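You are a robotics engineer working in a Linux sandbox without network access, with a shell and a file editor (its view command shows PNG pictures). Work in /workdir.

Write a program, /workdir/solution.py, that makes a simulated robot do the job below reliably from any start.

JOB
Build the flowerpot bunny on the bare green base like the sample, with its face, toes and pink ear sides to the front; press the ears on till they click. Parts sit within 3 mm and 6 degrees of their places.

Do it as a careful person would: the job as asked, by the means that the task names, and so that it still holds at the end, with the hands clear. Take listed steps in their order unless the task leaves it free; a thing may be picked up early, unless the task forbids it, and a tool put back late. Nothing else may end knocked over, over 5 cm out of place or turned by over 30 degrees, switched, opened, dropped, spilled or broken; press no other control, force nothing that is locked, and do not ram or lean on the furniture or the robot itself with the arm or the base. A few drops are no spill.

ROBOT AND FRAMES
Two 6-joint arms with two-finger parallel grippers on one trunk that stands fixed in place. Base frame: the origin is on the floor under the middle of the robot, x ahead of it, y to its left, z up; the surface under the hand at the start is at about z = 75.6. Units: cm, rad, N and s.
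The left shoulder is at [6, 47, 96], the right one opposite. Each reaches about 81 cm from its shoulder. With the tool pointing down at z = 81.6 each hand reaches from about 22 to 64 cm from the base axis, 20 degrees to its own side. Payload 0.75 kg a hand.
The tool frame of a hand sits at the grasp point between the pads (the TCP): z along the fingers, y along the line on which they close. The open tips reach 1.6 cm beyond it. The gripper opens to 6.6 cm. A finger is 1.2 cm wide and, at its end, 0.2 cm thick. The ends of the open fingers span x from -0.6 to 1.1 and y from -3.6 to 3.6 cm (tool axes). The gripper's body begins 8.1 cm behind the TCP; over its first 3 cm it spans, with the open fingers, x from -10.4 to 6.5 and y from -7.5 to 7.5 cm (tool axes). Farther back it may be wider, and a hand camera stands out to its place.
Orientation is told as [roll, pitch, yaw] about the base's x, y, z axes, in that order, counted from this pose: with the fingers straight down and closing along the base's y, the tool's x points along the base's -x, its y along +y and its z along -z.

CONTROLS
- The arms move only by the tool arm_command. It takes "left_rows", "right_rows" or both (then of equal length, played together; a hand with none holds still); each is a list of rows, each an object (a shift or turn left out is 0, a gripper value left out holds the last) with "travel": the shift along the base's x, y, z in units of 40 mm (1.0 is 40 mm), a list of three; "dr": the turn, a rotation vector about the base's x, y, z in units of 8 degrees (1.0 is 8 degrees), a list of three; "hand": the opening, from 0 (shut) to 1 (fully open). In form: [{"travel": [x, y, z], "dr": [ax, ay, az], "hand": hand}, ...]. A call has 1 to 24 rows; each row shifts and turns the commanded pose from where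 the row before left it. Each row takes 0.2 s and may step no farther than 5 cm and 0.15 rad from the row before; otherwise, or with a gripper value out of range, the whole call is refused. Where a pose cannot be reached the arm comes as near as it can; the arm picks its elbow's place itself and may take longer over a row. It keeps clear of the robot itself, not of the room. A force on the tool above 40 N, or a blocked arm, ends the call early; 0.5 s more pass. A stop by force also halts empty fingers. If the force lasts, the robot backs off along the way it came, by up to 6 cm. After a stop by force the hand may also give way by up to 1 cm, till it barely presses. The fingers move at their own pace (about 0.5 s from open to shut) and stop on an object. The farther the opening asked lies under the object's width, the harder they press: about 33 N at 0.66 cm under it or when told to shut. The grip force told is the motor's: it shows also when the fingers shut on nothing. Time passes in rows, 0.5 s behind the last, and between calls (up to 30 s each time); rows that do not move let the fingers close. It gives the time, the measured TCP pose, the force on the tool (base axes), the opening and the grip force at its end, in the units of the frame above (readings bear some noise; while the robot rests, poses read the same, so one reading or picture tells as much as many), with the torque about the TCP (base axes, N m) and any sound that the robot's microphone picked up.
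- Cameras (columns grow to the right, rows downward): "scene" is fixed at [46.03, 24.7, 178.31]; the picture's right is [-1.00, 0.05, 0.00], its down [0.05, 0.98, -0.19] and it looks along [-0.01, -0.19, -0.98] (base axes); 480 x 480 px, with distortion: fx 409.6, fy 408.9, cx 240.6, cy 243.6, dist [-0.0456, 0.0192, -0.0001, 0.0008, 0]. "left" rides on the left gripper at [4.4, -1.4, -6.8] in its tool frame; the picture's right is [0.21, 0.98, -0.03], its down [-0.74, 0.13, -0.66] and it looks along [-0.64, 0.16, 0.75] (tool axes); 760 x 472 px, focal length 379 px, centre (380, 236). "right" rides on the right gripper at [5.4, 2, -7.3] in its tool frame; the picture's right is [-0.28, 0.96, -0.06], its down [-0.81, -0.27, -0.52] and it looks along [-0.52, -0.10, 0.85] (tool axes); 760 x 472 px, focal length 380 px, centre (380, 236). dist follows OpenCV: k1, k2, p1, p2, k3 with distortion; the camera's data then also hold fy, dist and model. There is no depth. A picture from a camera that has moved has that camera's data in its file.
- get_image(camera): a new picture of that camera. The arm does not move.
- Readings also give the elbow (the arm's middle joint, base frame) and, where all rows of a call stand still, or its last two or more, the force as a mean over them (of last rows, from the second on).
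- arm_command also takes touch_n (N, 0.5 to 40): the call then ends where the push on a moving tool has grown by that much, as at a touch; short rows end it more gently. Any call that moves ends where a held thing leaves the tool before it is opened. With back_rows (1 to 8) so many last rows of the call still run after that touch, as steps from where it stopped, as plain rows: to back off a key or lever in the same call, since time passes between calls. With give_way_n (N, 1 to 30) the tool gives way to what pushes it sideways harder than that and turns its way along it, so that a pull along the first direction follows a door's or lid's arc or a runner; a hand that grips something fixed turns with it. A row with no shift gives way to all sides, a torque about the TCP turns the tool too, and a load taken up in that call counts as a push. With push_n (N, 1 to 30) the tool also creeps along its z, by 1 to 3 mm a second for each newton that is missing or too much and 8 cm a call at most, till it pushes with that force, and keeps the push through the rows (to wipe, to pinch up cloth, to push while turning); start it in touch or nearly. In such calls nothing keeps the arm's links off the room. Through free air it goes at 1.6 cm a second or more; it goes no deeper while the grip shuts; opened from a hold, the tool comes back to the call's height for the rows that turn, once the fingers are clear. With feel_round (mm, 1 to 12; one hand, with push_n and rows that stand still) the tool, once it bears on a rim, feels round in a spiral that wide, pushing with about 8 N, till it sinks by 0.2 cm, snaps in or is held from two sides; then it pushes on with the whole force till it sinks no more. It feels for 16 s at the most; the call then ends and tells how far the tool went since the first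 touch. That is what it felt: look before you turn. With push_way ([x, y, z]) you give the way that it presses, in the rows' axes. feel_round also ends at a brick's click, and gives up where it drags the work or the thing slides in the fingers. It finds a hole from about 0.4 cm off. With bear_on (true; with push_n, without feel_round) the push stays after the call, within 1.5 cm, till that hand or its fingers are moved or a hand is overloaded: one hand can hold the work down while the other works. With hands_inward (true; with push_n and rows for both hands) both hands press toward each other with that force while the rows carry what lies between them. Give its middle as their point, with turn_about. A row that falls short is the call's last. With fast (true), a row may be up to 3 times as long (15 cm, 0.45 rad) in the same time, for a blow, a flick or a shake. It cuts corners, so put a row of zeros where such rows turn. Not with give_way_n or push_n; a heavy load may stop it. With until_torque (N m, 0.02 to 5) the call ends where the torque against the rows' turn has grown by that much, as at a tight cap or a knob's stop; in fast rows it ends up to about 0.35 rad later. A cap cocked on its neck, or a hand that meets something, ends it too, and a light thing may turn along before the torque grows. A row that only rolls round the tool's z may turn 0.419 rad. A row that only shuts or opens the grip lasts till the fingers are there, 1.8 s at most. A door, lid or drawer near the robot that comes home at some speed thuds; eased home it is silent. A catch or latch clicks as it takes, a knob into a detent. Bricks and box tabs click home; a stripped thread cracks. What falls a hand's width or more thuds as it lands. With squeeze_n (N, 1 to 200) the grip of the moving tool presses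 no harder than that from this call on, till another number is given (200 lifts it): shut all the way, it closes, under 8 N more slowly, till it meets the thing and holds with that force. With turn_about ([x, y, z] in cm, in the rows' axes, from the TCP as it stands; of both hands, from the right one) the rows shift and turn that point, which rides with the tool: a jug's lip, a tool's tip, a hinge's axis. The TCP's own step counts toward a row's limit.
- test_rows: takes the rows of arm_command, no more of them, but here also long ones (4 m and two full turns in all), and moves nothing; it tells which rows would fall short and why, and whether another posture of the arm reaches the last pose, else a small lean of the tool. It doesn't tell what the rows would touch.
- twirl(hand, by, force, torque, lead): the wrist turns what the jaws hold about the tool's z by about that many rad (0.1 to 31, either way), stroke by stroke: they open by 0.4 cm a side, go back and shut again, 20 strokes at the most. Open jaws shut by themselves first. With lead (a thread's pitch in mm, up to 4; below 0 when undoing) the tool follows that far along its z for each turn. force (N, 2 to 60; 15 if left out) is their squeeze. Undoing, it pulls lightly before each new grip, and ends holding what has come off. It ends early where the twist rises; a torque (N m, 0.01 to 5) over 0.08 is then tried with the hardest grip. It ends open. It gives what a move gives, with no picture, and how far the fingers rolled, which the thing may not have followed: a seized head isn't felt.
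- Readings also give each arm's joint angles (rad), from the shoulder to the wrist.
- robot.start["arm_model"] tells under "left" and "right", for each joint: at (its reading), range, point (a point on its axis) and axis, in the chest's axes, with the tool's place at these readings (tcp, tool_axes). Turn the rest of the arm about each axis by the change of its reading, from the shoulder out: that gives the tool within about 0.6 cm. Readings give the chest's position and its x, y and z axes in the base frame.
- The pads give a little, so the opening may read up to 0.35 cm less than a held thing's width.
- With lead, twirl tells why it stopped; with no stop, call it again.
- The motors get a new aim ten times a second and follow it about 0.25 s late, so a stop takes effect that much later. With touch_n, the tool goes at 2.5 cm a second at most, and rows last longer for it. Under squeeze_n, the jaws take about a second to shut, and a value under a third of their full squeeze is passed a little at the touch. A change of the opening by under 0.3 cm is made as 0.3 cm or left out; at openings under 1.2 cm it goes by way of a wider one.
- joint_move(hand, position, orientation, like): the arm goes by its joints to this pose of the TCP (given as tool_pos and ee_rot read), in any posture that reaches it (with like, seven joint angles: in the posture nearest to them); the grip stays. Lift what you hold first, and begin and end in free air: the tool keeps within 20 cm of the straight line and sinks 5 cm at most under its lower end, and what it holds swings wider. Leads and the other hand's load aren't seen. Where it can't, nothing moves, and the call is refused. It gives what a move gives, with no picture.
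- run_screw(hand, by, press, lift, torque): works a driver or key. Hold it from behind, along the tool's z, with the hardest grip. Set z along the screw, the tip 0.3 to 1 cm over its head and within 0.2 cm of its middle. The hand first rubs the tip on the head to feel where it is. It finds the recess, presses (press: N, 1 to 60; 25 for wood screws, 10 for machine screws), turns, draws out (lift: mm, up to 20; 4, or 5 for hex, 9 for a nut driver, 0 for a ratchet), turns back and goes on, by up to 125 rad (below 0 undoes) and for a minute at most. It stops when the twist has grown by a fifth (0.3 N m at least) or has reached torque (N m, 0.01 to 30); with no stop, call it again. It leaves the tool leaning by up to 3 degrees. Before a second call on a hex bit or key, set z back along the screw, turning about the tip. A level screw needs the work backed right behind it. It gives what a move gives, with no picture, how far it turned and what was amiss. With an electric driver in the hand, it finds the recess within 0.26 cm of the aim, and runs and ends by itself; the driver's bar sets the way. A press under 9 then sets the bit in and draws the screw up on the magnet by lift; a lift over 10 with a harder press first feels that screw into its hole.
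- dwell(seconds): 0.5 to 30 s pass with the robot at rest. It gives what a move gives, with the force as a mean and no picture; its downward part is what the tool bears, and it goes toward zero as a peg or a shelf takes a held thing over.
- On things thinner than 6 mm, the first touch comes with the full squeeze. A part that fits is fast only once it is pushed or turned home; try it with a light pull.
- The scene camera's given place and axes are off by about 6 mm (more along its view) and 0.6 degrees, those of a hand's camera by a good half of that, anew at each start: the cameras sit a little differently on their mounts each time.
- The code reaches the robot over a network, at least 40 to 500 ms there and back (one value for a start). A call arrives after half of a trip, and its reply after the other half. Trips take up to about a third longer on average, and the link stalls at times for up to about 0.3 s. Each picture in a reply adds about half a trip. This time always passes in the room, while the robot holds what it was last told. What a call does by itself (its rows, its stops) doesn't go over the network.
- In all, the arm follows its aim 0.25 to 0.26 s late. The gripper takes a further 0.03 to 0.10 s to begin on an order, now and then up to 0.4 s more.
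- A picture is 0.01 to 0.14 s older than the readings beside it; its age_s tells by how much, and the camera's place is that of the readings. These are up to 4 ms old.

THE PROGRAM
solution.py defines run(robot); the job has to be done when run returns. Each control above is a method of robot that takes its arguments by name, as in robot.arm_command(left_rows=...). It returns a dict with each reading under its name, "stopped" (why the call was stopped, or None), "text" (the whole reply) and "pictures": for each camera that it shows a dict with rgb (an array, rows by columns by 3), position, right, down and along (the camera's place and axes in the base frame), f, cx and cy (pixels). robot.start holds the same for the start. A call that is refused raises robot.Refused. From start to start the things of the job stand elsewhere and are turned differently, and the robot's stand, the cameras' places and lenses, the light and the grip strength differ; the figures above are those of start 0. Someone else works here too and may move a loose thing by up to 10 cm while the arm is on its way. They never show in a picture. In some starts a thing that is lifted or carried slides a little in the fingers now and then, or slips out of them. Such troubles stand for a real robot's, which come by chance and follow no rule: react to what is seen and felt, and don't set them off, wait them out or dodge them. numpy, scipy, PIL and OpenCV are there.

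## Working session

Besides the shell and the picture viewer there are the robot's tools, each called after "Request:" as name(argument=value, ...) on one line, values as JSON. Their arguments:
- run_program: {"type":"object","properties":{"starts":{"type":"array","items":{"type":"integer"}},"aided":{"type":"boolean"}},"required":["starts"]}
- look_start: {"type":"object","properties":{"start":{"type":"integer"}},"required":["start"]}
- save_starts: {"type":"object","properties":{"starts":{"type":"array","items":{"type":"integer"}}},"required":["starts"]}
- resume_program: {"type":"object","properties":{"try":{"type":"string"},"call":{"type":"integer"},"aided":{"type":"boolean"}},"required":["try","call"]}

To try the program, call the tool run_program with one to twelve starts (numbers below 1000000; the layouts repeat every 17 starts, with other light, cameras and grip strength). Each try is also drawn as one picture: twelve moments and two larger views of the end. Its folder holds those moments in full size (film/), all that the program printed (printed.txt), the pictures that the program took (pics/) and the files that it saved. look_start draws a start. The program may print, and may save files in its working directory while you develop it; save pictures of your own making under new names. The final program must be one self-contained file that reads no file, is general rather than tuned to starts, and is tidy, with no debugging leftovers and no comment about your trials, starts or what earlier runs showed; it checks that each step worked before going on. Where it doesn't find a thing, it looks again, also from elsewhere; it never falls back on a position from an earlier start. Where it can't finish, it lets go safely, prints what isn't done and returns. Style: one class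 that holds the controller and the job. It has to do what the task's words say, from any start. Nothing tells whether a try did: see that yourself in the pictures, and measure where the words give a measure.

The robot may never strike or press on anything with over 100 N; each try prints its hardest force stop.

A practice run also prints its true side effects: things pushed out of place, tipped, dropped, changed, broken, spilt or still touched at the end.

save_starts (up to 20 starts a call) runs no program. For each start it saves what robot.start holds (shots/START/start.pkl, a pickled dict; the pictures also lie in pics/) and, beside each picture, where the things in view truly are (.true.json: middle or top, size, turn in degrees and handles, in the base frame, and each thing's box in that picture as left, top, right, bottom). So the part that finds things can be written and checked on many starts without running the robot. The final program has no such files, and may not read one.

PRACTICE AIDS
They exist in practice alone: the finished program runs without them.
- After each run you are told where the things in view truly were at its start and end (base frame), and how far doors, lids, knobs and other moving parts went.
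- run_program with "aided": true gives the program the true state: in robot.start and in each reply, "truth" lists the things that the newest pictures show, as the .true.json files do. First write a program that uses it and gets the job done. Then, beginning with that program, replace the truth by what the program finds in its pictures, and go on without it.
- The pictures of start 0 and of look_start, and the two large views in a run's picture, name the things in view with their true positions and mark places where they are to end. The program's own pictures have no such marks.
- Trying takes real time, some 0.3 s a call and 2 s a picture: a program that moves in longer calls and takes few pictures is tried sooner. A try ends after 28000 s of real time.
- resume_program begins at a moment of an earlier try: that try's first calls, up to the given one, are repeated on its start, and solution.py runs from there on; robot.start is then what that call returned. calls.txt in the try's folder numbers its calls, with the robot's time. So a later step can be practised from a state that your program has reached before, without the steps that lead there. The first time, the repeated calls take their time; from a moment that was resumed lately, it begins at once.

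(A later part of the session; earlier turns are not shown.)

```bash
cd /workdir && cat src/n_seeing.py src/o_survey.py
```

```text
    # ------------------------------------------------------------ seeing

    def view_of(self, arm, picture):
        reading = joints_for(arm.plain, camera_pose(picture) @ inverse(arm.bracket))
        view = Record(arm=arm, rgb=np.ascontiguousarray(picture["rgb"], np.uint8), focal=picture["f"],
                      centre=np.array([picture["cx"], picture["cy"]]) - 0.5, reading=reading, rims={},
                      stances=[(a, reading if a is arm else a.q - a.error[:6], a.width) for a in self.arms])
        return self.register(view)

    def register(self, view):
        """Works out from the calibration where the camera and the hands stood for a view."""
        view.camera = camera_at(view.arm, view.reading, view.arm.error)
        view.tools = {a.name: tool_at(a, q + a.error[:6]) for a, q, _ in view.stances}
        view.blockers = [b for a, q, width in view.stances for b in arm_blockers(a, q + a.error[:6], width)]
        view.free = free_pixels(view)
        return view

    def snap(self, arm):
        return self.view_of(arm, self.robot.get_image(camera=arm.name)["pictures"][arm.name])

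    def place_of(self, thing, view=None):
        """A thing's pose in the room; that of a held thing is kept relative to the tool."""
        if thing.hand is None:
            return thing.pose
        return (view.tools[thing.hand.name] if view else thing.hand.tool) @ thing.pose

    def solid(self, thing, view=None):
        return SHAPES[thing.kind], self.place_of(thing, view) @ np.diag([self.scale] * 3 + [1])

    def trace(self, view, thing, reach):
        """A thing's outline in a view with the edges found near it, or None where it is out of sight."""
        shape, pose = self.solid(thing, view)
        if (abs(project(view, pose[:3, 3]) - view.centre) > view.centre + 500).any():
            return None
        others = [(*self.solid(other, view), 0.0) for other in self.things if other is not thing]
        line = outline(view, shape, pose, view.blockers + others)
        if len(line.points) < 6:
            return None
        line.offsets, line.worth, line.polarity = edges_near(view, line, reach)
        slope, local = line.slope @ pose[:3, :3] / self.scale, (line.points - pose[:3, 3]) @ pose[:3, :3] / self.scale
        line.by_pose, line.by_scale = np.c_[slope, np.cross(local, slope)], (local * slope).sum(1)
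        line.by_camera = -np.c_[line.slope, np.cross(line.points - view.camera[:3, 3], line.slope)]
        line.thing = thing
        return line

    def fit(self, views, moves, reaches=(8, 3), calibration=None):
        """Fits things to views. Each move (things, pivot, spreads) lets some things move together.

        With calibration, a square root of the covariance of the arms' errors, these and the
        things' common scale are fitted too. Returns the outlines with how well each point is met.
        """
        things = list({id(thing): thing for group, _, _ in moves for thing in group}.values())
        ways = [np.hstack([leeway(self.place_of(thing), pivot, spreads) * any(t is thing for t in group)
                           for group, pivot, spreads in moves]) for thing in things]
        own = 6 * len(moves)
        shared = own + (0 if calibration is None else 1 + 2 * ERRORS)
        total = np.zeros(shared + 7 * len(views))
        views = [Record(**vars(view)) for view in views]
        lines = []
        for reach in reaches:
            lines, blocks = [], []
            for index, view in enumerate(views):
                mine = slice(shared + 7 * index, shared + 7 * index + 7)
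                steady = camera_at(view.arm, view.reading, view.arm.error + 1e-5 * np.eye(ERRORS + 1, ERRORS))
                view.camera = nudge(steady[-1], total[mine][:6] * VIEW_NOISE[:6])
                for thing, way in zip(things, ways):
                    line = self.trace(view, thing, reach)
                    if line:
                        block = np.zeros((len(line.points), len(total)))
                        block[:, :own] = line.by_pose @ way
                        block[:, mine] = np.c_[line.by_camera, line.polarity[:, 0]] * VIEW_NOISE
                        if calibration is not None:
                            block[:, own] = SIZE_SPREAD * line.by_scale
                            block[:, own + 1:shared] = (line.by_camera @ step_between(steady[-1], steady[:-1]).T / 1e-5
                                                        @ np.split(calibration, 2)[int(view.arm.side < 0)])
                        line.offsets -= block[:, mine][:, 6:] * total[mine][6]
                        line.view = index
                        line.block, line.v = block, view  # DEV
                        lines.append(line)
                        blocks.append(block)
            if not lines:
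                break
            design = np.vstack(blocks)
            offsets, worth = np.vstack([a.offsets for a in lines]), np.vstack([a.worth for a in lines])
            step = np.zeros(len(total))
            if reach > 4:
                some = slice(None, None, 1 + len(design) // 900)
                trials = self.random.normal(size=(40, own)) * np.linspace(0, 1.2, 40)[:, None]
                widths = np.geomspace(np.tile([reach / 2, reach / 4], 20), 0.8, 10)
                step[:own] = settle(design[some, :own], offsets[some], worth[some], total[:own], trials, widths)[0]
            widths = np.geomspace(min(reach / 2, 1.5), 0.7, 5)
            step, match, _ = settle(design, offsets, worth, total, step[None], widths)
            for line, met in zip(lines, np.split(match.max(1), np.cumsum([len(a.points) for a in lines]))):
                line.met = met
            total += step
            for thing, way in zip(things, ways):
                thing.pose = thing.pose @ nudge(np.eye(4), way @ step[:own])
            if calibration is not None:
                self.scale *= 1 + SIZE_SPREAD * step[own]
                amend(self.arms, calibration @ step[own + 1:shared])
        self.total = total  # DEV
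        return lines

    def best_views(self, views, point, count):
        """The views that show a point from nearest."""
        def shows(view):
            column, row = project(view, point).astype(int)
            return 15 < column < view.free.shape[1] - 15 and 15 < row < len(view.free) - 15 and view.free[row, column]
        return sorted(filter(shows, views), key=lambda view: norm(view.camera[:3, 3] - point))[:count]

    def middle_of(self, thing):
        points = SHAPES[thing.kind].hulls[0].points if thing.kind in ("base", "sample") else SHAPES[thing.kind].points
        return carry(self.place_of(thing), (points.min(0) + points.max(0)) / 2 * self.scale)

    def group(self, thing):
        """A thing and, if it is the base, the parts that sit on it."""
        return [thing] + [t for t in self.things if t.seat is not None and thing.kind == "base"]

    def put(self, thing, pose):
        change = pose @ inverse(thing.pose)
        for member in self.group(thing):
            member.pose = frame((change @ member.pose)[:3, :3].T, carry(change, member.pose[:3, 3]))

    def sliding(self, thing, spread, swing, rise=0.03, tilt=0.003):
        return self.group(thing), shift(self.middle_of(thing)), [spread, spread, rise, tilt, tilt, swing]

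    def face(self, thing, views, rise=0.03):
        """Tries the turns about its own axis that leave a thing's outline alike, and keeps the best."""
        count, first, trials = LOOKALIKES[thing.kind], thing.pose, []
        for angle in np.arange(count) * 2 * np.pi / count:
            self.put(thing, first @ about(Z, angle))
            lines = self.fit(views, [self.sliding(thing, 0.1, 0.15, rise)], (4, 3))
            trials.append((evidence(lines), thing.pose, lines))
        _, pose, lines = max(trials, key=lambda trial: trial[0])
        self.put(thing, pose)
        return lines

    def room_at(self, points, ignored=None):
        """How far points lie outside the known things."""
        depths = [depth_outside(SHAPES[t.kind], carry(np.linalg.inv(self.solid(t)[1]), points))
                  for t in self.things if t is not ignored]
        return np.min([*depths, np.full(points.shape[:-1], 99)], 0)

    def likely_poses(self, kind, views, starts, low, high):
        """Shifted copies of the start poses, within an area, whose outlines the views show best."""
        counts = np.ceil(np.subtract(high, low) / TILE).astype(int)
        size = np.subtract(high, low) / counts
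        spans = [np.arange(-side / 2, side / 2, CELL) for side in size]
        offsets = grid(*spans, [0])
        found = []
        for index in np.ndindex(*counts):
            tile = np.r_[low + size * index + size / 2, 0]
            near = self.best_views(views, tile + (self.table + 2) * Z, 6)
            for start in starts if near else []:
                shape, pose = self.solid(Record(kind=kind, pose=shift(tile) @ start, hand=None))
                score = sum(rim_match(view, shape, pose, offsets) for view in near) / (len(near) + 0.5)
                sheet = score.reshape(len(spans[0]), -1)
                peaks = np.flatnonzero(sheet == ndimage.maximum_filter(sheet, 7))
                found += [(score[i], tile + offsets[i], start) for i in peaks]
        tried = []
        for score, place, start in sorted(found, key=lambda entry: -entry[0])[:600]:
            thing = Record(kind=kind, pose=shift(place) @ start, hand=None, seat=None, failures=0)
            thing.score = score  # DEV
            middle = self.middle_of(thing)
            if sum(norm(middle - other) < 1.5 for other in tried) < 2 and self.room_at(middle) > 0.25:
                tried.append(middle)
                yield thing

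    def find(self, kind, views, starts, area, wanted=1, rise=0.03):
        """Adds the things of a kind that the views bear out, none of them inside a thing already known."""
        trials = []
        for thing in itertools.islice(self.likely_poses(kind, views, starts, *area), 40):
            if len(trials) >= 6 and sum(merit > 0.45 for merit, _, _ in trials) >= 2 * wanted - 1:
                break
            near = self.best_views(views, self.middle_of(thing), 8)
            if len(near) >= 2:
                trials.append((support(self.fit(near, [self.sliding(thing, 0.3, 0.2, rise)], (8, 4))), thing, near))
        found = []
        for merit, thing, near in sorted(trials, key=lambda trial: -trial[0]):
            if len(found) < wanted and merit > 0.2 and self.room_at(self.middle_of(thing)) > 0.25:
                lines = self.face(thing, near, rise)
                thing.merit, thing.evidence = support(lines), evidence(lines)
                if thing.merit > 0.25:
                    found.append(thing)
                    self.things.append(thing)
        print('find', kind, ['%.2f/%.2f' % (t.merit, t.score) for t in found], 'others', ['%.2f/%.2f' % (m, t.score) for m, t, _ in trials if self.room_at(self.middle_of(t)) > .25][:6])  # DEV
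        return found

    def seek(self, kind, views, area):
        """The likeliest further thing of a kind within an area, whichever way it lies, or None."""
        options = []
        for zone, height in self.homes(kind, area):
            for rank, starts in enumerate(self.lying(kind, height)):
                if self.find(kind, views, starts, zone, rise=0.1):
                    options.append((self.things[-1].evidence * (0.8 if rank else 1), self.things.pop()))
        return max(options, key=lambda option: option[0], default=(0, None))[1]

    def review(self, views):
        """Checks every thing against new views, and looks for those that are gone, first near by."""
        lost = []
        for thing in self.things:
            near = self.best_views(views, self.middle_of(thing), 6)
            if thing.hand is None and len(near) >= 2:
                before = thing.pose
                lines = self.fit(near, [self.sliding(thing, 0.3, 0.1 * (thing.kind != "pot"), 0.1, 0.01)], (8, 4, 3))
                print('  review', thing.kind, '%.2f/%.2f' % (support(lines, thing), thing.merit), step_between(before, thing.pose).round(2))  # DEV
                if refuted(lines, thing, 0.6 * thing.merit if thing.seat is None else 0.2):
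                    self.put(thing, before)
                    lost.append(thing)
                    if thing.kind == "base":
                        self.recover_place(lost.pop(), views)
        self.things = [t for t in self.things if all(t is not thing for thing in lost)]
        for thing in lost:
            thing.seat = None
            self.recover_place(thing, views)
        for kind, _ in SEATS:
            if sum(t.kind == kind for t in self.things) < sum(k == kind for k, _ in SEATS):
                self.things += filter(None, [self.seek(kind, views, AREA)])

    def recover_place(self, thing, views):
        """Finds a thing again that has left its place; unless it is the base, it is forgotten if that fails."""
        group, centre = self.group(thing), self.middle_of(thing)[:2]
        self.things = [t for t in self.things if all(t is not member for member in group)]
        found = self.seek(thing.kind, views, (centre - 14, centre + 14))
        if not found or found.merit < 0.35:
            found = self.seek(thing.kind, views, AREA)
        if found or thing.kind == "base":
            self.things = sorted(self.things + group, key=lambda t: t.kind != "base")
        if found:
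            self.put(thing, found.pose)
            thing.merit = support(self.face(thing, self.best_views(views, self.middle_of(thing), 8)), thing)
            print('FOUND', thing.kind, thing.merit.round(2), self.middle_of(thing).round(1), thing.pose[:3, 2].round(2))  # DEV

    def seat_camera(self, arm, views):
        """Finds how a camera sits on its bracket from the fingers, which stay sharp in the mean of its pictures."""
        arm.balance = white_balance(views)
        view = Record(**vars(views[0]))
        view.rgb, view.blockers = np.mean([view.rgb for view in views], 0).astype(np.uint8), []
        jaws = Record(kind="jaws", pose=np.eye(4), hand=arm)
        l = self.fit([view], [([jaws], view.camera, [0.3] * 3 + [0.002] * 3)], (70, 40, 15, 5, 3))
        arm.error[6:12] = step_between(arm.bracket, inverse(jaws.pose) @ nudge(arm.bracket, arm.error[6:12]))
        print('jaws', round(support(l), 2), arm.error[6:12].round(3))  # DEV

    def take_stock(self, views):
        """Calibrates the arms on the survey's views and finds the things in them."""
        self.things, self.scale = [], 1.0
        for arm in self.arms:
            self.seat_camera(arm, [view for view in views if view.arm is arm])
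        self.table, self.tabletop, self.doubt = calibrate(self.arms, [self.register(view) for view in views], self.table)
        self.scale = 1.02
        for view in views:
            self.register(view)
        for kinds, rise in ((["base"], 0.3), (["sample", "holder", "head", "pot", "ruff", "carrot", "paw", "ear"], 0.1)):
            for kind in kinds:
                area, height = self.homes(kind, AREA)[0]
                self.find(kind, views, self.lying(kind, height)[0], area, 1 + (kind in ("paw", "ear")), rise)
            self.level(views)
        self.bare = self.bare_spots(views)

    def bare_spots(self, views):
        """Spots between the things where the table shows nothing else, as (x, y, distance from all that is odd)."""
        spans = [np.arange(a, b, 0.5) for a, b in zip(*AREA)]
        cells = grid(*spans, [self.table])
        tints = []
        for view in views:
            seen = np.where(view.free[..., None], tint(cv2.blur(view.rgb, (5, 5)) * view.arm.balance), np.nan)
            tints.append(cv2.remap(seen, np.float32(project(view, cells)).reshape(len(spans[0]), -1, 2), None,
                                   cv2.INTER_NEAREST, borderValue=[np.nan] * 3).reshape(-1, 3))
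        tints = np.ma.median(np.ma.masked_invalid(tints), 0).filled(9)
        corners = np.vstack([self.tabletop, *[carry(self.solid(t)[1], SHAPES[t.kind].points)[:, :2] for t in self.things]])
        inset = -(np.c_[cells[:, :2], np.ones(len(cells))] @ ConvexHull(corners).equations.T).max(1)
        open_table = self.room_at(cells) > 2.5
        odd = open_table & (norm(tints - np.median(tints[open_table & (inset > 0)], 0)) > 0.17)
        clear = np.minimum(0.5 * ndimage.distance_transform_edt(~odd.reshape(len(spans[0]), -1)).ravel(), inset + 1)
        self.chart = tints.reshape(len(spans[0]), -1, 3), clear.reshape(len(spans[0]), -1)  # DEV
        return np.c_[cells[:, :2], clear][clear > 4.5]

    def homes(self, kind, area):
        """The areas and heights at which a kind is looked for: ears on the holder first, all on the table."""
        tops = [carry(self.solid(t)[1], SHAPES["holder"].points) for t in self.things if (kind, t.kind) == ("ear", "holder")]
        return [((top.min(0)[:2], top.max(0)[:2]), top[:, 2].max()) for top in tops] + [(area, self.table)]

    def lying(self, kind, height):
        """For each way that a kind may lie, its poses over the origin."""
        return [shift(height * Z) @ about(Z, np.radians(range(0, 360, 15) if rank else YAWS[kind]))
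                @ resting(kind, rest, self.scale) for rank, rest in enumerate(RESTS[kind])]

    def level(self, views):
        """Refines calibration, scale and table height with all things resting on one level table."""
        for reaches in ((4, 4, 3), (3, 2)):
            for thing in self.things:
                thing.pose[2, 3] = self.lying(thing.kind, self.homes(thing.kind, AREA)[0][1])[0][0, 2, 3]
            moves = [self.sliding(t, 0.2, 0.05, *((0.05, 0.01) if t.kind in ("ear", "carrot") else (0, 0)))
                     for t in self.things]
            self.fit(views, moves + [(self.things, np.eye(4), 0.3 * np.eye(6)[2])], reaches, self.doubt)
            self.table = self.things[0].pose[2, 3]
        for view in views:
            self.register(view)
```

```bash
cd /workdir && cat src/p_planning.py src/r_job.py
```

```text
    # ------------------------------------------------------------ planning

    def other(self, arm):
        return self.arms[arm is self.arms[0]]

    def cramp(self, poses, balls, ignored):
        """The cost of balls that ride on each of some poses coming close to the table or to the things on it."""
        centres = carry(poses, balls[:, :3])
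        gaps = np.minimum(centres[..., 2] - self.table, centres[..., 0] - TRUNK_FRONT)
        for thing in self.things:
            if thing.hand is None and thing is not ignored:
                shape = SHAPES[thing.kind]
                local = carry(inverse(thing.pose), centres) / self.scale
                near = (np.maximum(shape.points.min(0) - local, local - shape.points.max(0)).max(-1)
                        < balls[:, 3] + balls[:, 4])
                gaps[near] = np.minimum(gaps[near], self.scale * depth_outside(shape, local[near]))
        return crowding(gaps - balls[:, 3], balls[:, 4])

    def clash(self, arm, q, other_q):
        """The cost of an arm's postures coming close to the other arm."""
        def spine(owner, angles):
            elbow, tool = links(owner, angles)
            return np.concatenate([carry(tool, HAND_SPINE), carry(elbow, np.outer([8, 16, 24], Z))], -2)
        gaps = norm(spine(arm, q)[..., None, :] - spine(self.other(arm), other_q)).min(-1)
        return crowding(gaps - 9, 4.0)

    def grip_cost(self, arm, tools, widths, thing):
        """The cost of holding a thing at each of some tool poses, with the fingers opened to some widths."""
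        upright, level = -tools[..., 2, 2], abs(tools[..., 2, 1])
        cost = np.where((upright > 0.1) & (level < 0.2), 0.6 * (1 - upright) + 3 * level, np.inf)
        able = np.isfinite(cost)
        cost[able] += strain(joints_for(arm, tools[able]))
        for width in np.unique(widths):
            able = np.isfinite(cost) & (widths == width)
            cost[able] += self.cramp(tools[able], hand_balls(arm, min(width, OPEN)), thing)
            cost[able] += 0.3 * strain(joints_for(arm, shift(5 * Z) @ tools[able]))
        return cost

    def seat_poses(self, seat):
        """The poses that a thing may have in its seat."""
        kind = SEATS[seat][0]
        return self.seat_pose(seat) @ about(Z, np.radians(range(0, 360, 15 if kind in ROUND_KINDS else 360)))

    def stopovers(self, thing):
        """Poses on bare spots of the table where a thing can be put down for a new grip."""
        room = self.room_at(np.c_[self.bare[:, :2], np.full(len(self.bare), self.table + 0.7)], thing)
        spots = []
        for index in np.argsort(-np.minimum(room, 7) - 0.1 * self.bare[:, 2]):
            if room[index] > 4 and all(norm(self.bare[index, :2] - spot) > 7 for spot in spots):
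                spots.append(self.bare[index, :2])
        rests = [resting(thing.kind, rest, self.scale) for rest in RESTS[thing.kind][:1]]
        places = shift(np.c_[np.reshape(spots[:12], (-1, 2)), np.full(len(spots[:12]), self.table)])
        return (places[:, None, None] @ about(Z, np.radians(range(0, 360, 15)))[:, None] @ rests).reshape(-1, 4, 4)

    def plan(self, thing, seat):
        """The cheapest first grip on a thing's way to its seat, and what remains to pay from each later pose."""
        grips, widths, drawbacks = grips_for(thing.kind, self.scale)
        drawbacks = drawbacks + self.random.uniform(0, 0.3 * thing.failures, len(grips))
        goals = self.seat_poses(seat)
        poses = np.vstack([goals, self.stopovers(thing)])
        final = (np.arange(len(poses)) < len(goals))[:, None]
        costs = np.array([self.grip_cost(arm, poses[:, None] @ grips, widths + np.where(final, 0.5, 1.0), thing)
                          for arm in self.arms])
        costs = (costs + drawbacks) * np.where(final, 2, 1)
        left = np.where(final[:, 0], 0, np.inf)
        for _ in range(4):
            onward = (costs + left[:, None]).min(1, keepdims=True)
            left = np.minimum(left, (costs + onward).min((0, 2)) + REGRIP)
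        # A hand that stands a little aside or askew pushes a slim thing into line as it shuts.
        aside, askew = grid([0, -0.3, 0.3], [0, -0.25, 0.25, -0.5, 0.5] if thing.kind in ("carrot", "ear") else [0]).T
        pinches = self.place_of(thing) @ grips @ shift(PINCH + np.outer(aside, Y))[:, None]
        tools = nudge(pinches, np.outer(askew, np.eye(6)[5])[:, None]) @ shift(-PINCH)
        total = [self.grip_cost(arm, tools, widths + 1.0, thing) for arm in self.arms] + onward + drawbacks
        total += (2 * abs(aside) + 8 * abs(askew))[:, None]
        side, tweak, grip = np.unravel_index(total.argmin(), total.shape)
        return Record(thing=thing, arm=self.arms[side], tool=tools[tweak, grip], grip=grips[grip], width=widths[grip],
                      cost=total.min(), poses=poses, left=left)

    def viewpoint(self, arm, marks, other_q, eyes=()):
        """Joint angles from which an arm's camera sees some marks (point, thing) well, and not as other eyes do."""
        count, target = 3000, np.mean([point for point, _ in marks], 0)
        swing, dip, roll, distance, right, down = self.random.uniform(
            [-np.pi, 0.3, -np.pi, 14, -0.45, -0.3], [np.pi, 1.12, np.pi, 34, 0.45, 0.15], (count, 6)).T
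        cameras = (shift(target) @ about(Z, swing) @ about(Y, np.pi - dip) @ shift(-np.outer(distance, Z))
                   @ about(Z, roll) @ turn(np.c_[down, -right, 0 * down]))
        tools = cameras @ inverse(nudge(arm.bracket, arm.error[6:12]))
        q = joints_for(arm, tools)
        sights = [cameras[:, :3, 3] - target, *[np.tile(eye - target, (count, 1)) for eye in eyes]]
        known = sum((np.eye(3) - unit(s)[:, None] * unit(s)[..., None]) / np.maximum(norm(s), 15)[:, None, None] ** 2
                    for s in sights) + np.diag([1e-5, 1e-5, 1.5e-3])
        cost = np.sqrt(np.linalg.inv(known).trace(axis1=1, axis2=2)) / 15 + 0.2 * strain(q) + 0.05 * norm(q - arm.q)
        best = np.argsort(cost)[:250]
        cost = cost[best] + self.cramp(tools[best], self.travel_balls(arm, 2.5), None)
        cost += np.max([self.clash(arm, q[best], angles) for angles in other_q], 0)
        rival = arm_blockers(self.other(arm), other_q[0], self.other(arm).width)
        stage = Record(tools={self.other(arm).name: tool_at(self.other(arm), other_q[0])})
        least, choice = 50, None
        for price, index in sorted(zip(cost, best)):
            if price < least:
                for point, owner in marks:
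                    blockers = [(*self.solid(t, stage), 0.1) for t in self.things if t is not owner]
                    blockers += rival + arm_blockers(arm, q[index], arm.width)[:2]
                    price += 3 * hidden(cameras[index, :3, 3], point + CLOUD, blockers).mean() / len(marks)
                least, choice = min((least, choice), (price, index), key=lambda pair: pair[0])
        if choice is None:
            raise Setback(f"the {arm.name} camera has no view of the work")
        print('  viewpoint %.2f dist %.0f dip %.0f' % (least, distance[choice], np.degrees(dip[choice])))  # DEV
        return q[choice]

    def travel_balls(self, arm, gap, width=None):
        """The balls of a hand and of what it holds, each wishing for a wide gap."""
        balls = hand_balls(arm, width or arm.width)
        if arm.load:
            points = np.vstack([hull.points[::1 + len(hull.points) // 30] for hull in SHAPES[arm.load.kind].hulls])
            balls = np.vstack([balls, np.c_[carry(arm.load.pose, points * self.scale), np.zeros((len(points), 2))]])
        return np.c_[balls[:, :4], np.full(len(balls), gap)]

    def above(self, arm, tool, least, width=None):
        """A tool pose raised, by some least height, till the hand and its load are in the open."""
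        heights = least + np.arange(0, 10, 0.5)
        tools = shift(np.outer(heights, Z)) @ tool
        cost = self.cramp(tools, self.travel_balls(arm, 1.6, width), None) + 0.05 * heights
        return tools[np.argmin(cost + np.minimum(0.1 * strain(joints_for(arm, tools)), 1e3))]

    def route(self, arm, goal):
        """The cheapest of some ways through joint space, as its cost and its corners."""
        lift, balls = np.array([0, -1, 0.3, 0, 0.3, 0]), self.travel_balls(arm, 2.5)
        ways = [[]] + [[arm.q + h * lift, goal + h * lift] for h in (0.08, 0.16, 0.26, 0.38, 0.5)]
        ways += [[arm.q + h * lift, (arm.q + goal + REST) / 3 + 0.3 * lift + self.random.normal(0, 0.2, 6), goal + h * lift]
                 for h in np.linspace(0, 0.4, 12)]
        priced = []
        for way in ways:
            corners = np.array([arm.q, *way, goal])
            q = np.vstack([joint_steps(arm, a, b, 1.5) for a, b in zip(corners, corners[1:])])
            tight = self.cramp(tool_at(arm, q), balls, None) + self.clash(arm, q, self.other(arm).q)
            priced.append((0.04 * len(q) + tight.sum() + 100 * np.isinf(strain(corners[2:-2])).sum(), corners))
            if tight.sum() < 0.2:
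                break
        return min(priced, key=lambda pair: pair[0])

    def travel(self, arm, goal):
        """Takes an arm to some joint angles, clear of all that is known; the other arm makes way if it must."""
        cost, corners = self.route(arm, goal)
        if cost > 30 and norm(self.other(arm).q - REST) > 0.2 and goal is not REST:
            self.travel(self.other(arm), REST)
            cost, corners = self.route(arm, goal)
        print('  travel', arm.name, 'cost %.1f' % cost, len(corners), goal.round(2))  # DEV
        if cost > 100:
            raise Setback(f"the {arm.name} arm has no free way")
        self.follow(arm, [*np.vstack([joint_steps(arm, a, b, 2.5) for a, b in zip(corners, corners[1:])]), goal])
        self.land(arm)

    # ------------------------------------------------------------ handling the parts

    def seat_pose(self, seat):
        pose = self.things[0].pose @ shift(np.multiply(SEATS[seat][1], self.scale))
        for head in self.things:
            if SEATS[seat][0] == "ear" and head.kind == "head" and head.seat is not None:
                pose[:3, 3] = carry(head.pose, (SEATS[seat][1] - SEATS[head.seat][1]) * self.scale)
        return pose

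    def confirm(self, arm, thing, spread):
        """Sharpens the pose of a loose thing, which has to be about where it is thought to be."""
        view, before = self.snap(arm), thing.pose
        for doubt, reaches in ((1, (14, 5, 3)), (4, (40, 14, 5, 3))):
            self.put(thing, before)
            swing = 0.05 * doubt * (thing.kind != "pot")
            lines = self.fit([view], [self.sliding(thing, spread * doubt, swing, 0.07, 0.01)], reaches)
            self.show('confirm', lines, thing)  # DEV
            if not refuted(lines, thing, 0.3):
                return
        self.put(thing, before)
        raise Setback(f"the {thing.kind} is not where it was")

    def in_hand(self, arm, doubt):
        return [arm.load], arm.tool @ shift(PINCH), doubt * np.array([0.15, 0.06, 0.15, 0.03, 0.07, 0.03])

    def check_hold(self, arm):
        """Finds how a part sits in the fingers, in which it may have slid; returns the view that showed it."""
        thing, view, trials = arm.load, self.snap(arm), []
        before = thing.pose
        for doubt, reaches in ((1, (16, 6, 3)), (3, (45, 16, 6, 3))):
            thing.pose = before
            lines = self.fit([view], [self.in_hand(arm, doubt)], reaches)
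            trials.append((support(lines) - 0.03 * doubt, thing.pose, lines))
        _, thing.pose, lines = max(trials, key=lambda trial: trial[0])
        self.show('held', lines, thing)  # DEV
        return view

    def on_base(self, seat, doubt=1.0):
        """The moves that the base can make with all that is on it, and the play of each part in its seat."""
        work = self.group(self.things[0])
        whole = work, self.seat_pose(seat), doubt * np.array([0.2, 0.2, 0.1, 0.003, 0.003, 0.02])
        return [whole] + [self.sliding(t, 0.03, 0.04 * (t.kind != "pot"), 0.03, 0.01) for t in work[1:]]

    def pick(self, plan):
        arm, thing = plan.arm, plan.thing
        approach = inverse(thing.pose) @ plan.tool
        top = carry(self.solid(thing)[1], SHAPES[thing.kind].points)[:, 2].max()
        clear = top - carry(plan.tool, PINCH)[2] + 1.2
        self.travel(arm, joints_for(arm, self.above(arm, plan.tool, clear + 2)))
        self.confirm(arm, thing, 0.3)
        self.set_fingers(arm, plan.width + 1.0)
        self.creep(arm, shift(clear * Z) @ thing.pose @ approach, 0.15)
        self.confirm(arm, thing, 0.1)
        self.creep(arm, shift(0.5 * Z) @ thing.pose @ approach)
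        self.glide(arm, thing.pose @ approach)
        print('  at', (arm.tool - thing.pose @ approach)[:3, 3].round(2))  # DEV
        self.set_fingers(arm, 0, squeeze_n=40 if thing.kind == "ear" else 20)
        print('  width', arm.width, plan.width)  # DEV
        if abs(arm.width - plan.width) > 0.55:
            self.set_fingers(arm, max(arm.width, plan.width) + 1.0)
            raise Setback(f"the grip on the {thing.kind} missed")
        slip = carry(inverse(arm.tool) @ thing.pose @ approach, PINCH) - PINCH
        thing.pose, thing.hand, thing.width, arm.load = shift(slip * [1, 0, 1]) @ inverse(plan.grip), arm, arm.width, thing
        self.glide(arm, self.above(arm, arm.tool, 3))
        self.check_hold(arm)

    def release(self, arm):
        if arm.load:
            arm.load.pose, arm.load.hand, arm.load = self.place_of(arm.load), None, None
        self.set_fingers(arm, arm.width + 0.7)
        self.glide(arm, self.above(arm, arm.tool, 4, OPEN))
        self.land(arm)
        self.set_fingers(arm, OPEN)

    def put_down(self, arm, pose):
        thing = arm.load
        self.travel(arm, joints_for(arm, self.above(arm, pose @ inverse(thing.pose), 3)))
        self.check_hold(arm)
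        self.creep(arm, shift(0.7 * Z) @ pose @ inverse(thing.pose), 0.2)
        self.glide(arm, shift(-0.2 * Z) @ pose @ inverse(thing.pose), 0.4)
        print('  at', (self.place_of(thing) - pose)[:3, 3].round(2))  # DEV
        self.release(arm)
        thing.pose = pose
        self.confirm(arm, thing, 0.4)

    def watch(self, arm, seat, tool):
        """Brings the other arm's camera to where it will see a held part meet its peg, and checks the base."""
        thing, watcher = arm.load, self.other(arm)
        clear = ENTRIES[thing.kind][0] * self.scale
        peg = carry(self.seat_pose(seat), clear * Z)
        host = min(self.group(self.things[0]),
                   key=lambda t: depth_outside(SHAPES[t.kind], carry(inverse(t.pose), peg) / self.scale))
        tools = shift(np.outer([clear + 1.5, 0, clear + 5], Z)) @ tool
        marks = [(peg, host), (carry(tools[0] @ thing.pose, 0.5 * Z), thing)]
        self.travel(watcher, self.viewpoint(watcher, marks, joints_for(arm, tools), [(tools[0] @ arm.bracket)[:3, 3]]))
        self.confirm(watcher, self.things[0], 0.2)

    def insert(self, arm, seat, pose):
        thing, watcher = arm.load, self.other(arm)
        spin = inverse(self.seat_pose(seat)) @ pose
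        clear, entry = np.multiply(ENTRIES[thing.kind], self.scale)

        def over(height):
            return shift(height * Z) @ self.seat_pose(seat) @ spin @ inverse(thing.pose)

        def mouth():
            return carry(thing.pose, (clear - entry) * Z)

        def offset():
            return carry(arm.tool, mouth()) - carry(over(0), mouth())

        def sight(doubt):
            before = offset()  # DEV
            views = [self.check_hold(arm), self.snap(watcher)]
            lines = self.fit(views, [self.in_hand(arm, doubt), *self.on_base(seat, doubt)], (12, 5, 3, 3))
            self.show('sight', lines, thing)  # DEV
            print('  offset', before.round(2), offset().round(2))  # DEV
            for subject in (self.things[0], thing):
                if refuted(lines, subject, 0.2):
                    raise Setback(f"the {subject.kind} is not where it should be")

        self.watch(arm, seat, over(0))
        self.travel(arm, joints_for(arm, self.above(arm, over(clear), 3)))
        self.check_hold(arm)
        self.creep(arm, over(clear + 1.5), 0.2)
        sight(1.0)
        for radius in np.linspace(0.17, 0.3, 6):
            self.creep(arm, over(entry + 0.5), 0.15, mouth())
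            sight(0.7)
            self.creep(arm, over(entry + 0.3), 0.08, mouth())
            self.wiggle(arm, over(entry - 0.7), 0.8, radius)
            print('  down', (offset() - entry * Z).round(2), self.reply[arm.name + '_contact_force'])  # DEV
            if offset()[2] < entry - 0.4:
                break
            sight(0.5)  # DEV
            self.glide(arm, shift(0.8 * Z) @ arm.tool)
        else:
            raise Setback(f"the {thing.kind} does not go on")
        if thing.kind == "ear":
            sight(0.5)
            self.press(arm, over(0), mouth())
        else:
            self.wiggle(arm, over(-0.4), offset()[2] + 0.4, 0.08)
        print('  home', offset().round(2), self.reply[arm.name + '_contact_force'])  # DEV
        sight(0.5)  # DEV
        self.release(arm)
        thing.seat, thing.pose = seat, self.seat_pose(seat) @ spin
        lines = self.fit([self.snap(a) for a in (arm, watcher)], [self.sliding(thing, 0.1, 0.05, 0.2, 0.02), *self.on_base(seat)], (10, 4, 3))
        self.show('seated', lines, thing)  # DEV
        print('  SEATED', thing.kind, step_between(self.seat_pose(seat) @ spin, thing.pose).round(3))  # DEV

    def press(self, arm, tool, point):
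        """Presses a held part straight down, harder and harder, till it clicks."""
        q = joints_for(arm, shift(-0.2 * Z) @ tool)
        levers = np.diff(carry(tool_at(arm, q + 1e-5 * np.eye(7, 6, -1)), point)[:, 2]).cumsum() / 1e-5
        for force in (5, 10, 15, 20, 25, 30):
            self.follow(arm, [q, q], -force * levers / STIFFNESS)
            print('  PRESS', force, step_between(tool, arm.tool).round(3), self.reply[arm.name + '_contact_force'])  # DEV
            if "click" in str(self.reply.get("heard")):
                break
        self.follow(arm, [arm.q, arm.q])

    # ------------------------------------------------------------ the job

    def first_look(self):
        views = []
        for arm in self.arms:
            self.follow(arm, list(joint_steps(arm, arm.q, REST, 3.5)))
        for arm in self.arms:
            for q in [*SURVEY, REST]:
                self.follow(arm, [*joint_steps(arm, arm.q, q, 3.5), q])
                self.land(arm)
                views.append(self.snap(arm))
        self.take_stock(views)

    def look_again(self):
        """Backs the hands off and surveys the table anew with those that are free."""
        for arm in self.arms:
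            if arm.load and arm.width > max(0.3, arm.load.width - 0.8):
                self.glide(arm, self.above(arm, arm.tool, 2))
            elif arm.load or arm.width < OPEN - 0.3 or arm.tool[2, 3] < self.table + 20:
                self.release(arm)
        free, views = [arm for arm in self.arms if not arm.load], []
        for arm in free:
            self.travel(arm, REST)
        for arm in free:
            for q in [*SURVEY + self.random.normal(0, 0.03, SURVEY.shape), REST]:
                if self.route(arm, q)[0] < 10:
                    self.travel(arm, q)
                    views.append(self.snap(arm))
        self.review(views)

    def advance(self, seat):
        """Takes a part one leg of its way: into its seat, or to a bare spot for a better grip."""
        kind = SEATS[seat][0]
        loose = [arm.load for arm in self.arms if arm.load] or [t for t in self.things if t.kind == kind and t.seat is None]
        if not loose:
            raise Setback(f"no loose {kind} is in sight")
        plan = min((self.plan(thing, seat) for thing in loose), key=lambda plan: plan.cost)
        thing = plan.thing
        print('PLAN', seat, kind, plan.arm.name, round(plan.cost, 2))  # DEV
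        thing.failures += 1
        if not thing.hand:
            if plan.cost > 50:
                raise Setback(f"no grip gets the {kind} to its seat")
            self.pick(plan)
        final = plan.left == 0
        costs = self.grip_cost(thing.hand, plan.poses @ inverse(thing.pose), thing.width + np.where(final, 0.5, 1.0), thing)
        best = np.argmin(costs * np.where(final, 2, 1) + plan.left)
        if final[best]:
            self.insert(thing.hand, seat, plan.poses[best])
        else:
            self.put_down(thing.hand, plan.poses[best])
        thing.failures -= 1

    def empty_seats(self):
        return [seat for seat in range(len(SEATS)) if all(t.seat != seat for t in self.things)]

    def work(self):
        unsure, setbacks = False, 0
        for _ in range(60):
            self.checkpoint()  # DEV
            try:
                if not self.things:
                    self.first_look()
                elif unsure:
                    self.look_again()
                elif self.empty_seats():
                    self.advance(self.empty_seats()[0])
                else:
                    break
                unsure = False
            except Setback as setback:
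                print(f"Setback: {setback}")
                unsure, setbacks = True, setbacks + 1
                if setbacks > 2:
                    break
        for arm in self.arms:
            self.travel(arm, REST)


def run(robot):
    BunnyBuilder(robot).work()
```

```bash
cd /workdir && for f in sub env u mk wrap replay see tail yaws; do echo "#### $f"; cat dev/$f.py; done
```

```text
#### sub
def sub(f,a,b):
    f='/workdir/src/'+f if '/' not in f else f
    s=open(f).read(); assert s.count(a)==1,(f,a,s.count(a)); open(f,'w').write(s.replace(a,b))
def between(f,a,b,new):
    f='/workdir/src/'+f; s=open(f).read(); i=s.index(a); j=s.index(b,i) if b else len(s); open(f,'w').write(s[:i]+new+s[j:])
#### env
import sys,time; sys.path.insert(0,'/workdir/dev')
from u import *
for f in sorted(glob.glob('/workdir/src/[a-l]*.py')): exec(compile(open(f).read(),f,'exec'))
open('/tmp/cls.py','w').write(''.join(open(f).read() for f in sorted(glob.glob('/workdir/src/[m-z]*.py'))))
exec(compile(open('/tmp/cls.py').read(),'/tmp/cls.py','exec'))
np.set_printoptions(precision=3,suppress=True,linewidth=250)
RUNS=[(14,4),(14,13)]+[(15,s) for s in (102,103,104,105,107,108,109,110,111,112,113,114)]
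def overlay(v,lines,centre,r,n=300,label=''):
    u=project(v,np.array(centre)[None])[0]; s=n/2/(r*v.focal/max(1,carry(inverse(v.camera),np.array(centre))[2]))
    im=cv2.warpAffine(v.rgb,np.array([[-s,0,n/2+s*u[0]],[0,-s,n/2+s*u[1]]]),(n,n),flags=cv2.INTER_CUBIC)
    for l in lines:
        for k,p in enumerate(l.pixels):
            g=getattr(l,'good',None)
            cv2.circle(im,tuple(np.round((n/2-s*(p-u))*8).astype(int).tolist()),8,(0,255,255) if g is None or g[k] else (255,0,255),-1,cv2.LINE_AA,3)
    return cv2.putText(im,label,(3,13),0,.45,(255,255,0),1,cv2.LINE_AA)
#### u
import numpy as np, cv2, pickle, glob
def mont(ims,cols,name='v/a.png',s=1,rgb=True):
    ims=[cv2.resize(i,None,fx=s,fy=s,interpolation=cv2.INTER_AREA if s<1 else cv2.INTER_CUBIC) if s!=1 else i for i in ims]
    H=max(i.shape[0] for i in ims); W=max(i.shape[1] for i in ims)
    rows=(len(ims)+cols-1)//cols
    o=np.zeros((rows*H,cols*W,3),np.uint8)
    for k,i in enumerate(ims):
        if i.ndim==2: i=np.dstack([i]*3)
        o[k//cols*H:k//cols*H+i.shape[0],k%cols*W:k%cols*W+i.shape[1]]=i
    cv2.imwrite('/workdir/'+name,o[...,::-1] if rgb else o)
def load(n,s='*'):
    return pickle.load(open(glob.glob('/workdir/runs/%03d_start%s/log.pkl'%(n,s),recursive=True)[0],'rb'))
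import json, os
NAMES={'green plaster base':'base','wooden bunny paw':'paw','flowered clay pot':'pot','blue pleated ruff':'ruff','wooden bunny head':'head','wooden carrot ornament':'carrot','wooden bunny ear':'ear','sample flowerpot bunny':'sample','drying peg holder':'holder'}
def shot_truth(i):
    o={}
    for c in ['scene','left','right']:
        f=f'/workdir/shots/{i}/pics/000_{c}.true.json'
        if os.path.exists(f):
            for t in json.load(open(f))['things']:
                if 'size' in t: o[(t['name'],tuple(t['centre']))]=dict(t,kind=NAMES.get(t['name'],t['name']))
    return [o[k] for k in sorted(o)]
def plot(series,size=(420,300),title=''):
    W,H=size; im=np.full((H,W,3),255,np.uint8); cols=[(220,0,0),(0,150,0),(0,0,220),(200,120,0),(150,0,200),(0,160,160)]
    a=np.vstack([np.c_[x,y] for x,y in series]); lo=a.min(0); hi=a.max(0)+1e-9
    for k,(x,y) in enumerate(series):
        p=((np.c_[x,y]-lo)/(hi-lo)*[W-20,-(H-36)]+[10,H-10]).astype(np.int32)
        cv2.polylines(im,[p],False,cols[k%6],1,cv2.LINE_AA)
        for q in p: cv2.circle(im,tuple(map(int,q)),1,cols[k%6],-1)
    cv2.putText(im,'%s x %.3g..%.3g y %.3g..%.3g'%(title,lo[0],hi[0],lo[1],hi[1]),(5,15),0,.45,(0,0,0),1,cv2.LINE_AA)
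    return im
def load2(n,s='*',pics=True):
    d=glob.glob('/workdir/runs/%03d_start%s'%(n,s))[0]; L=pickle.load(open(d+'/log.pkl','rb'))
    if pics:
        fs=sorted([f for f in glob.glob(d+'/pics/*.png') if not os.path.basename(f).startswith('000_')],key=lambda f:int(os.path.basename(f).split('_')[0]))
        P=[p for n,k,r in L[1:] for p in r['pictures'].values()]
        assert len(P)==len(fs),(len(P),len(fs))
        for p,f in zip(P,fs): p['rgb']=np.ascontiguousarray(cv2.imread(f)[...,::-1])
    return L
#### mk
# python3 dev/mk.py [run start call] : builds the logging version into solution.py
import sys,glob,base64,zlib,os
s=''.join(open(f).read() for f in sorted(glob.glob('/workdir/src/*.py')))+open('/workdir/dev/wrap.py').read()
r=None
if len(sys.argv)>3:
    n,st,c=map(int,sys.argv[1:4]); r=(c,base64.b64encode(zlib.compress(open(glob.glob('/workdir/runs/%03d_start%d'%(n,st)+'/ck_%d.pkl'%c)[0],'rb').read())).decode())
s+='_RESUME=%r\n'%(r,)
if os.environ.get('EXTRA'): s+=open(os.environ['EXTRA']).read()
compile(s,'s','exec'); open('/workdir/solution.py','w').write(s)
#### wrap


# ---- dev wrapper
import pickle as _pk, time as _tm, traceback as _tb
np.set_printoptions(suppress=True, linewidth=200, legacy='1.25')
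class _Log:
    def __init__(s,r): s._r=r; s.start=r.start; s.Refused=r.Refused; s.log=[('start',{},r.start)]; s.base=0
    def __getattr__(s,n):
        def f(**kw):
            r=getattr(s._r,n)(**kw); c={k:v for k,v in r.items() if k!='pictures'}
            c['pictures']={k:{a:b for a,b in p.items() if a!='rgb'} for k,p in (r.get('pictures') or {}).items()}
            s.log.append((n,kw,c))
            for k,v in r.items():
                if 'sound' in k or 'hear' in k: print('  SOUND',k,v)
            return r
        return f
_fits=[]
def _n(b): return b.robot.base+len(b.robot.log)-1
def _state(b): return _pk.dumps({k:v for k,v in vars(b).items() if k not in('robot','chart','reply','views','total')})
_fit=BunnyBuilder.fit; _snap=BunnyBuilder.snap
def _snap2(b,arm):
    v=_snap(b,arm); v.call=len(b.robot.log)-1; return v
def _fit2(b,views,moves,*a,**k):
    b._before={id(t):t.pose for g,_,_ in moves for t in g}; _fit2.last=(views,moves,a); return _fit(b,views,moves,*a,**k)
def _show(b,tag,lines,thing):
    views,moves,a=_fit2.last; d=step_between(b._before[id(thing)],thing.pose)
    print(' ',_n(b),tag,thing.kind,'support',[round(support(lines,thing,i),2) for i in range(len(views))],'all %.2f'%support(lines),'moved',d[:3].round(2),np.degrees(d[3:]).round(1))
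    st={k:v for k,v in vars(b).items() if k not in('robot','chart','reply','views','total','bare')}
    _fits.append((_n(b),tag,_pk.dumps((st,thing,[Record(call=v.call,arm=v.arm,stances=v.stances) for v in views],moves,a,[(t,b._before[id(t)]) for g,_,_ in moves for t in g]))))
def _checkpoint(b):
    print('CHECKPOINT',_n(b),'t',b.reply.get('time')); open('ck_%d.pkl'%_n(b),'wb').write(_state(b))
BunnyBuilder.fit=_fit2; BunnyBuilder.show=_show; BunnyBuilder.checkpoint=_checkpoint; BunnyBuilder.snap=_snap2
def run(robot):
    r=_Log(robot); t=_tm.time()
    try:
        if _RESUME:
            import base64,zlib
            b=object.__new__(BunnyBuilder); vars(b).update(_pk.loads(zlib.decompress(base64.b64decode(_RESUME[1])))); b.robot=r; r.base=_RESUME[0]; b.reply=r.start
        else: b=BunnyBuilder(r)
        b.work()
    except (Exception,SystemExit): print(_tb.format_exc()[-700:])
    finally: _pk.dump(r.log,open('log.pkl','wb')); _pk.dump(_fits,open('fits.pkl','wb')); print('wall %.0f cpu %.0f'%(_tm.time()-t,_tm.process_time()))
_out=open('out.txt','w'); _print=print
def print(*a):
    _print(*a,file=_out,flush=True)
    if str(a[0])[:1] not in ' ' and not str(a[0]).startswith(('find','CHECK','PLAN','jaws','cal')): _print(*a)
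#### replay
_LC={}
def fits(n,s): return pickle.load(open(glob.glob('/workdir/runs/%03d_start%d/fits.pkl'%(n,s))[0],'rb'))
def pic_of(n,s,call):
    if (n,s) not in _LC:
        d=glob.glob('/workdir/runs/%03d_start%s'%(n,s))[0]; L=load2(n,s,False)
        fs=sorted([f for f in glob.glob(d+'/pics/*.png') if not os.path.basename(f).startswith('000_')],key=lambda f:int(os.path.basename(f).split('_')[0]))
        I=[i for i,x in enumerate(L) if i and x[2]['pictures']]; _LC[n,s]=L,dict(zip(I[::-1],fs[::-1]))
    L,F=_LC[n,s]; p=dict(list(L[call][2]['pictures'].values())[0]); p['rgb']=cv2.imread(F[call])[...,::-1]; return p,L[call][2].get('truth')
def restore(n,s,entry,before=True):
    st,thing,vs,moves,a,bef=pickle.loads(entry[2]); b=object.__new__(BunnyBuilder); vars(b).update(st); V=[]
    for w in vs:
        p,tr=pic_of(n,s,w.call); v=b.view_of(w.arm,p); v.stances=w.stances; v.truth=tr; V.append(b.register(v))
    if before:
        for t,p in bef: t.pose=p
    return b,thing,V,moves,a
def draw(b,thing,V,L,r=4.5,n=300,label='',dots=True):
    for l in L: l.good=l.met>.3
    o=[]
    for i,v in enumerate(V):
        c=b.middle_of(thing); im=overlay(v,[l for l in L if l.view==i and dots],c,r,n)
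        up=np.diff(project(v,np.array([c,c+Z])),axis=0)[0]; k=int(np.round(np.arctan2(up[0],up[1])/(np.pi/2)))
        o.append(cv2.putText(np.ascontiguousarray(np.rot90(im,-k)),label+' %.2f'%support(L,thing,i),(3,13),0,.45,(255,255,0),1,cv2.LINE_AA))
    return o
if __name__=='__main__' and sys.argv[0].endswith('see.py'):
    ims=[]
    for n,s,calls in eval(sys.argv[1]):
        for e in fits(n,s):
            if e[0] in calls:
                b,t,V,moves,a=restore(n,s,e); L=b.fit(V,moves,*a); ims+=draw(b,t,V,L,float(os.environ.get('R',4.5)),int(os.environ.get('N',300)),'%d:%d'%(s,e[0]),not os.environ.get('RAW'))
    mont(ims,int(os.environ.get('C',4)))
#### see
exec(open('/workdir/dev/env.py').read()); exec(open('/workdir/dev/replay.py').read())
#### tail
exec(open('dev/env.py').read())
n,s,a,b=map(int,sys.argv[1:5]); L=load2(n,s,False)
for i in range(a%len(L),min(len(L),b%len(L)+1)):
    nm,k,r=L[i]; h='left' if 'left_rows' in k or k.get('hand')=='left' else 'right'
    if nm!='get_image': print(i,h[0],len(k.get(h+'_rows',[])),*[str(r[h+x]).replace(',','') for x in('_tool_pos','_contact_force','_joint angles','_grip_width')],r['stopped'] or '',r.get('heard',''))
#### yaws
exec(open('dev/env.py').read())
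n,s,a=map(int,sys.argv[1:4]); L=load2(n,s,False); last=None
for i in range(a,len(L)):
    T=L[i][2].get('truth')
    if not T or L[i][0]!='get_image': continue
    B=[t for t in T if NAMES.get(t['name'])=='base']
    if not B: continue
    F=inverse(thing_of(B[0])) if 0 else inverse(shift([*B[0]['centre'][:2],B[0]['foot_top_z'][0]])@about(Z,np.radians(B[0]['yaw'])))
    o=' '.join('%s %s y%.0f t%s |'%(NAMES[t['name']],carry(F,t['centre']).round(1),(t['yaw']-B[0]['yaw']+180)%360-180,t.get('tilt',0)) for t in T if NAMES.get(t['name']) in('head','ear') and norm(carry(F,t['centre'])[:2])<4)
    if o!=last: print(i,B[0]['yaw'],o)
    last=o
```

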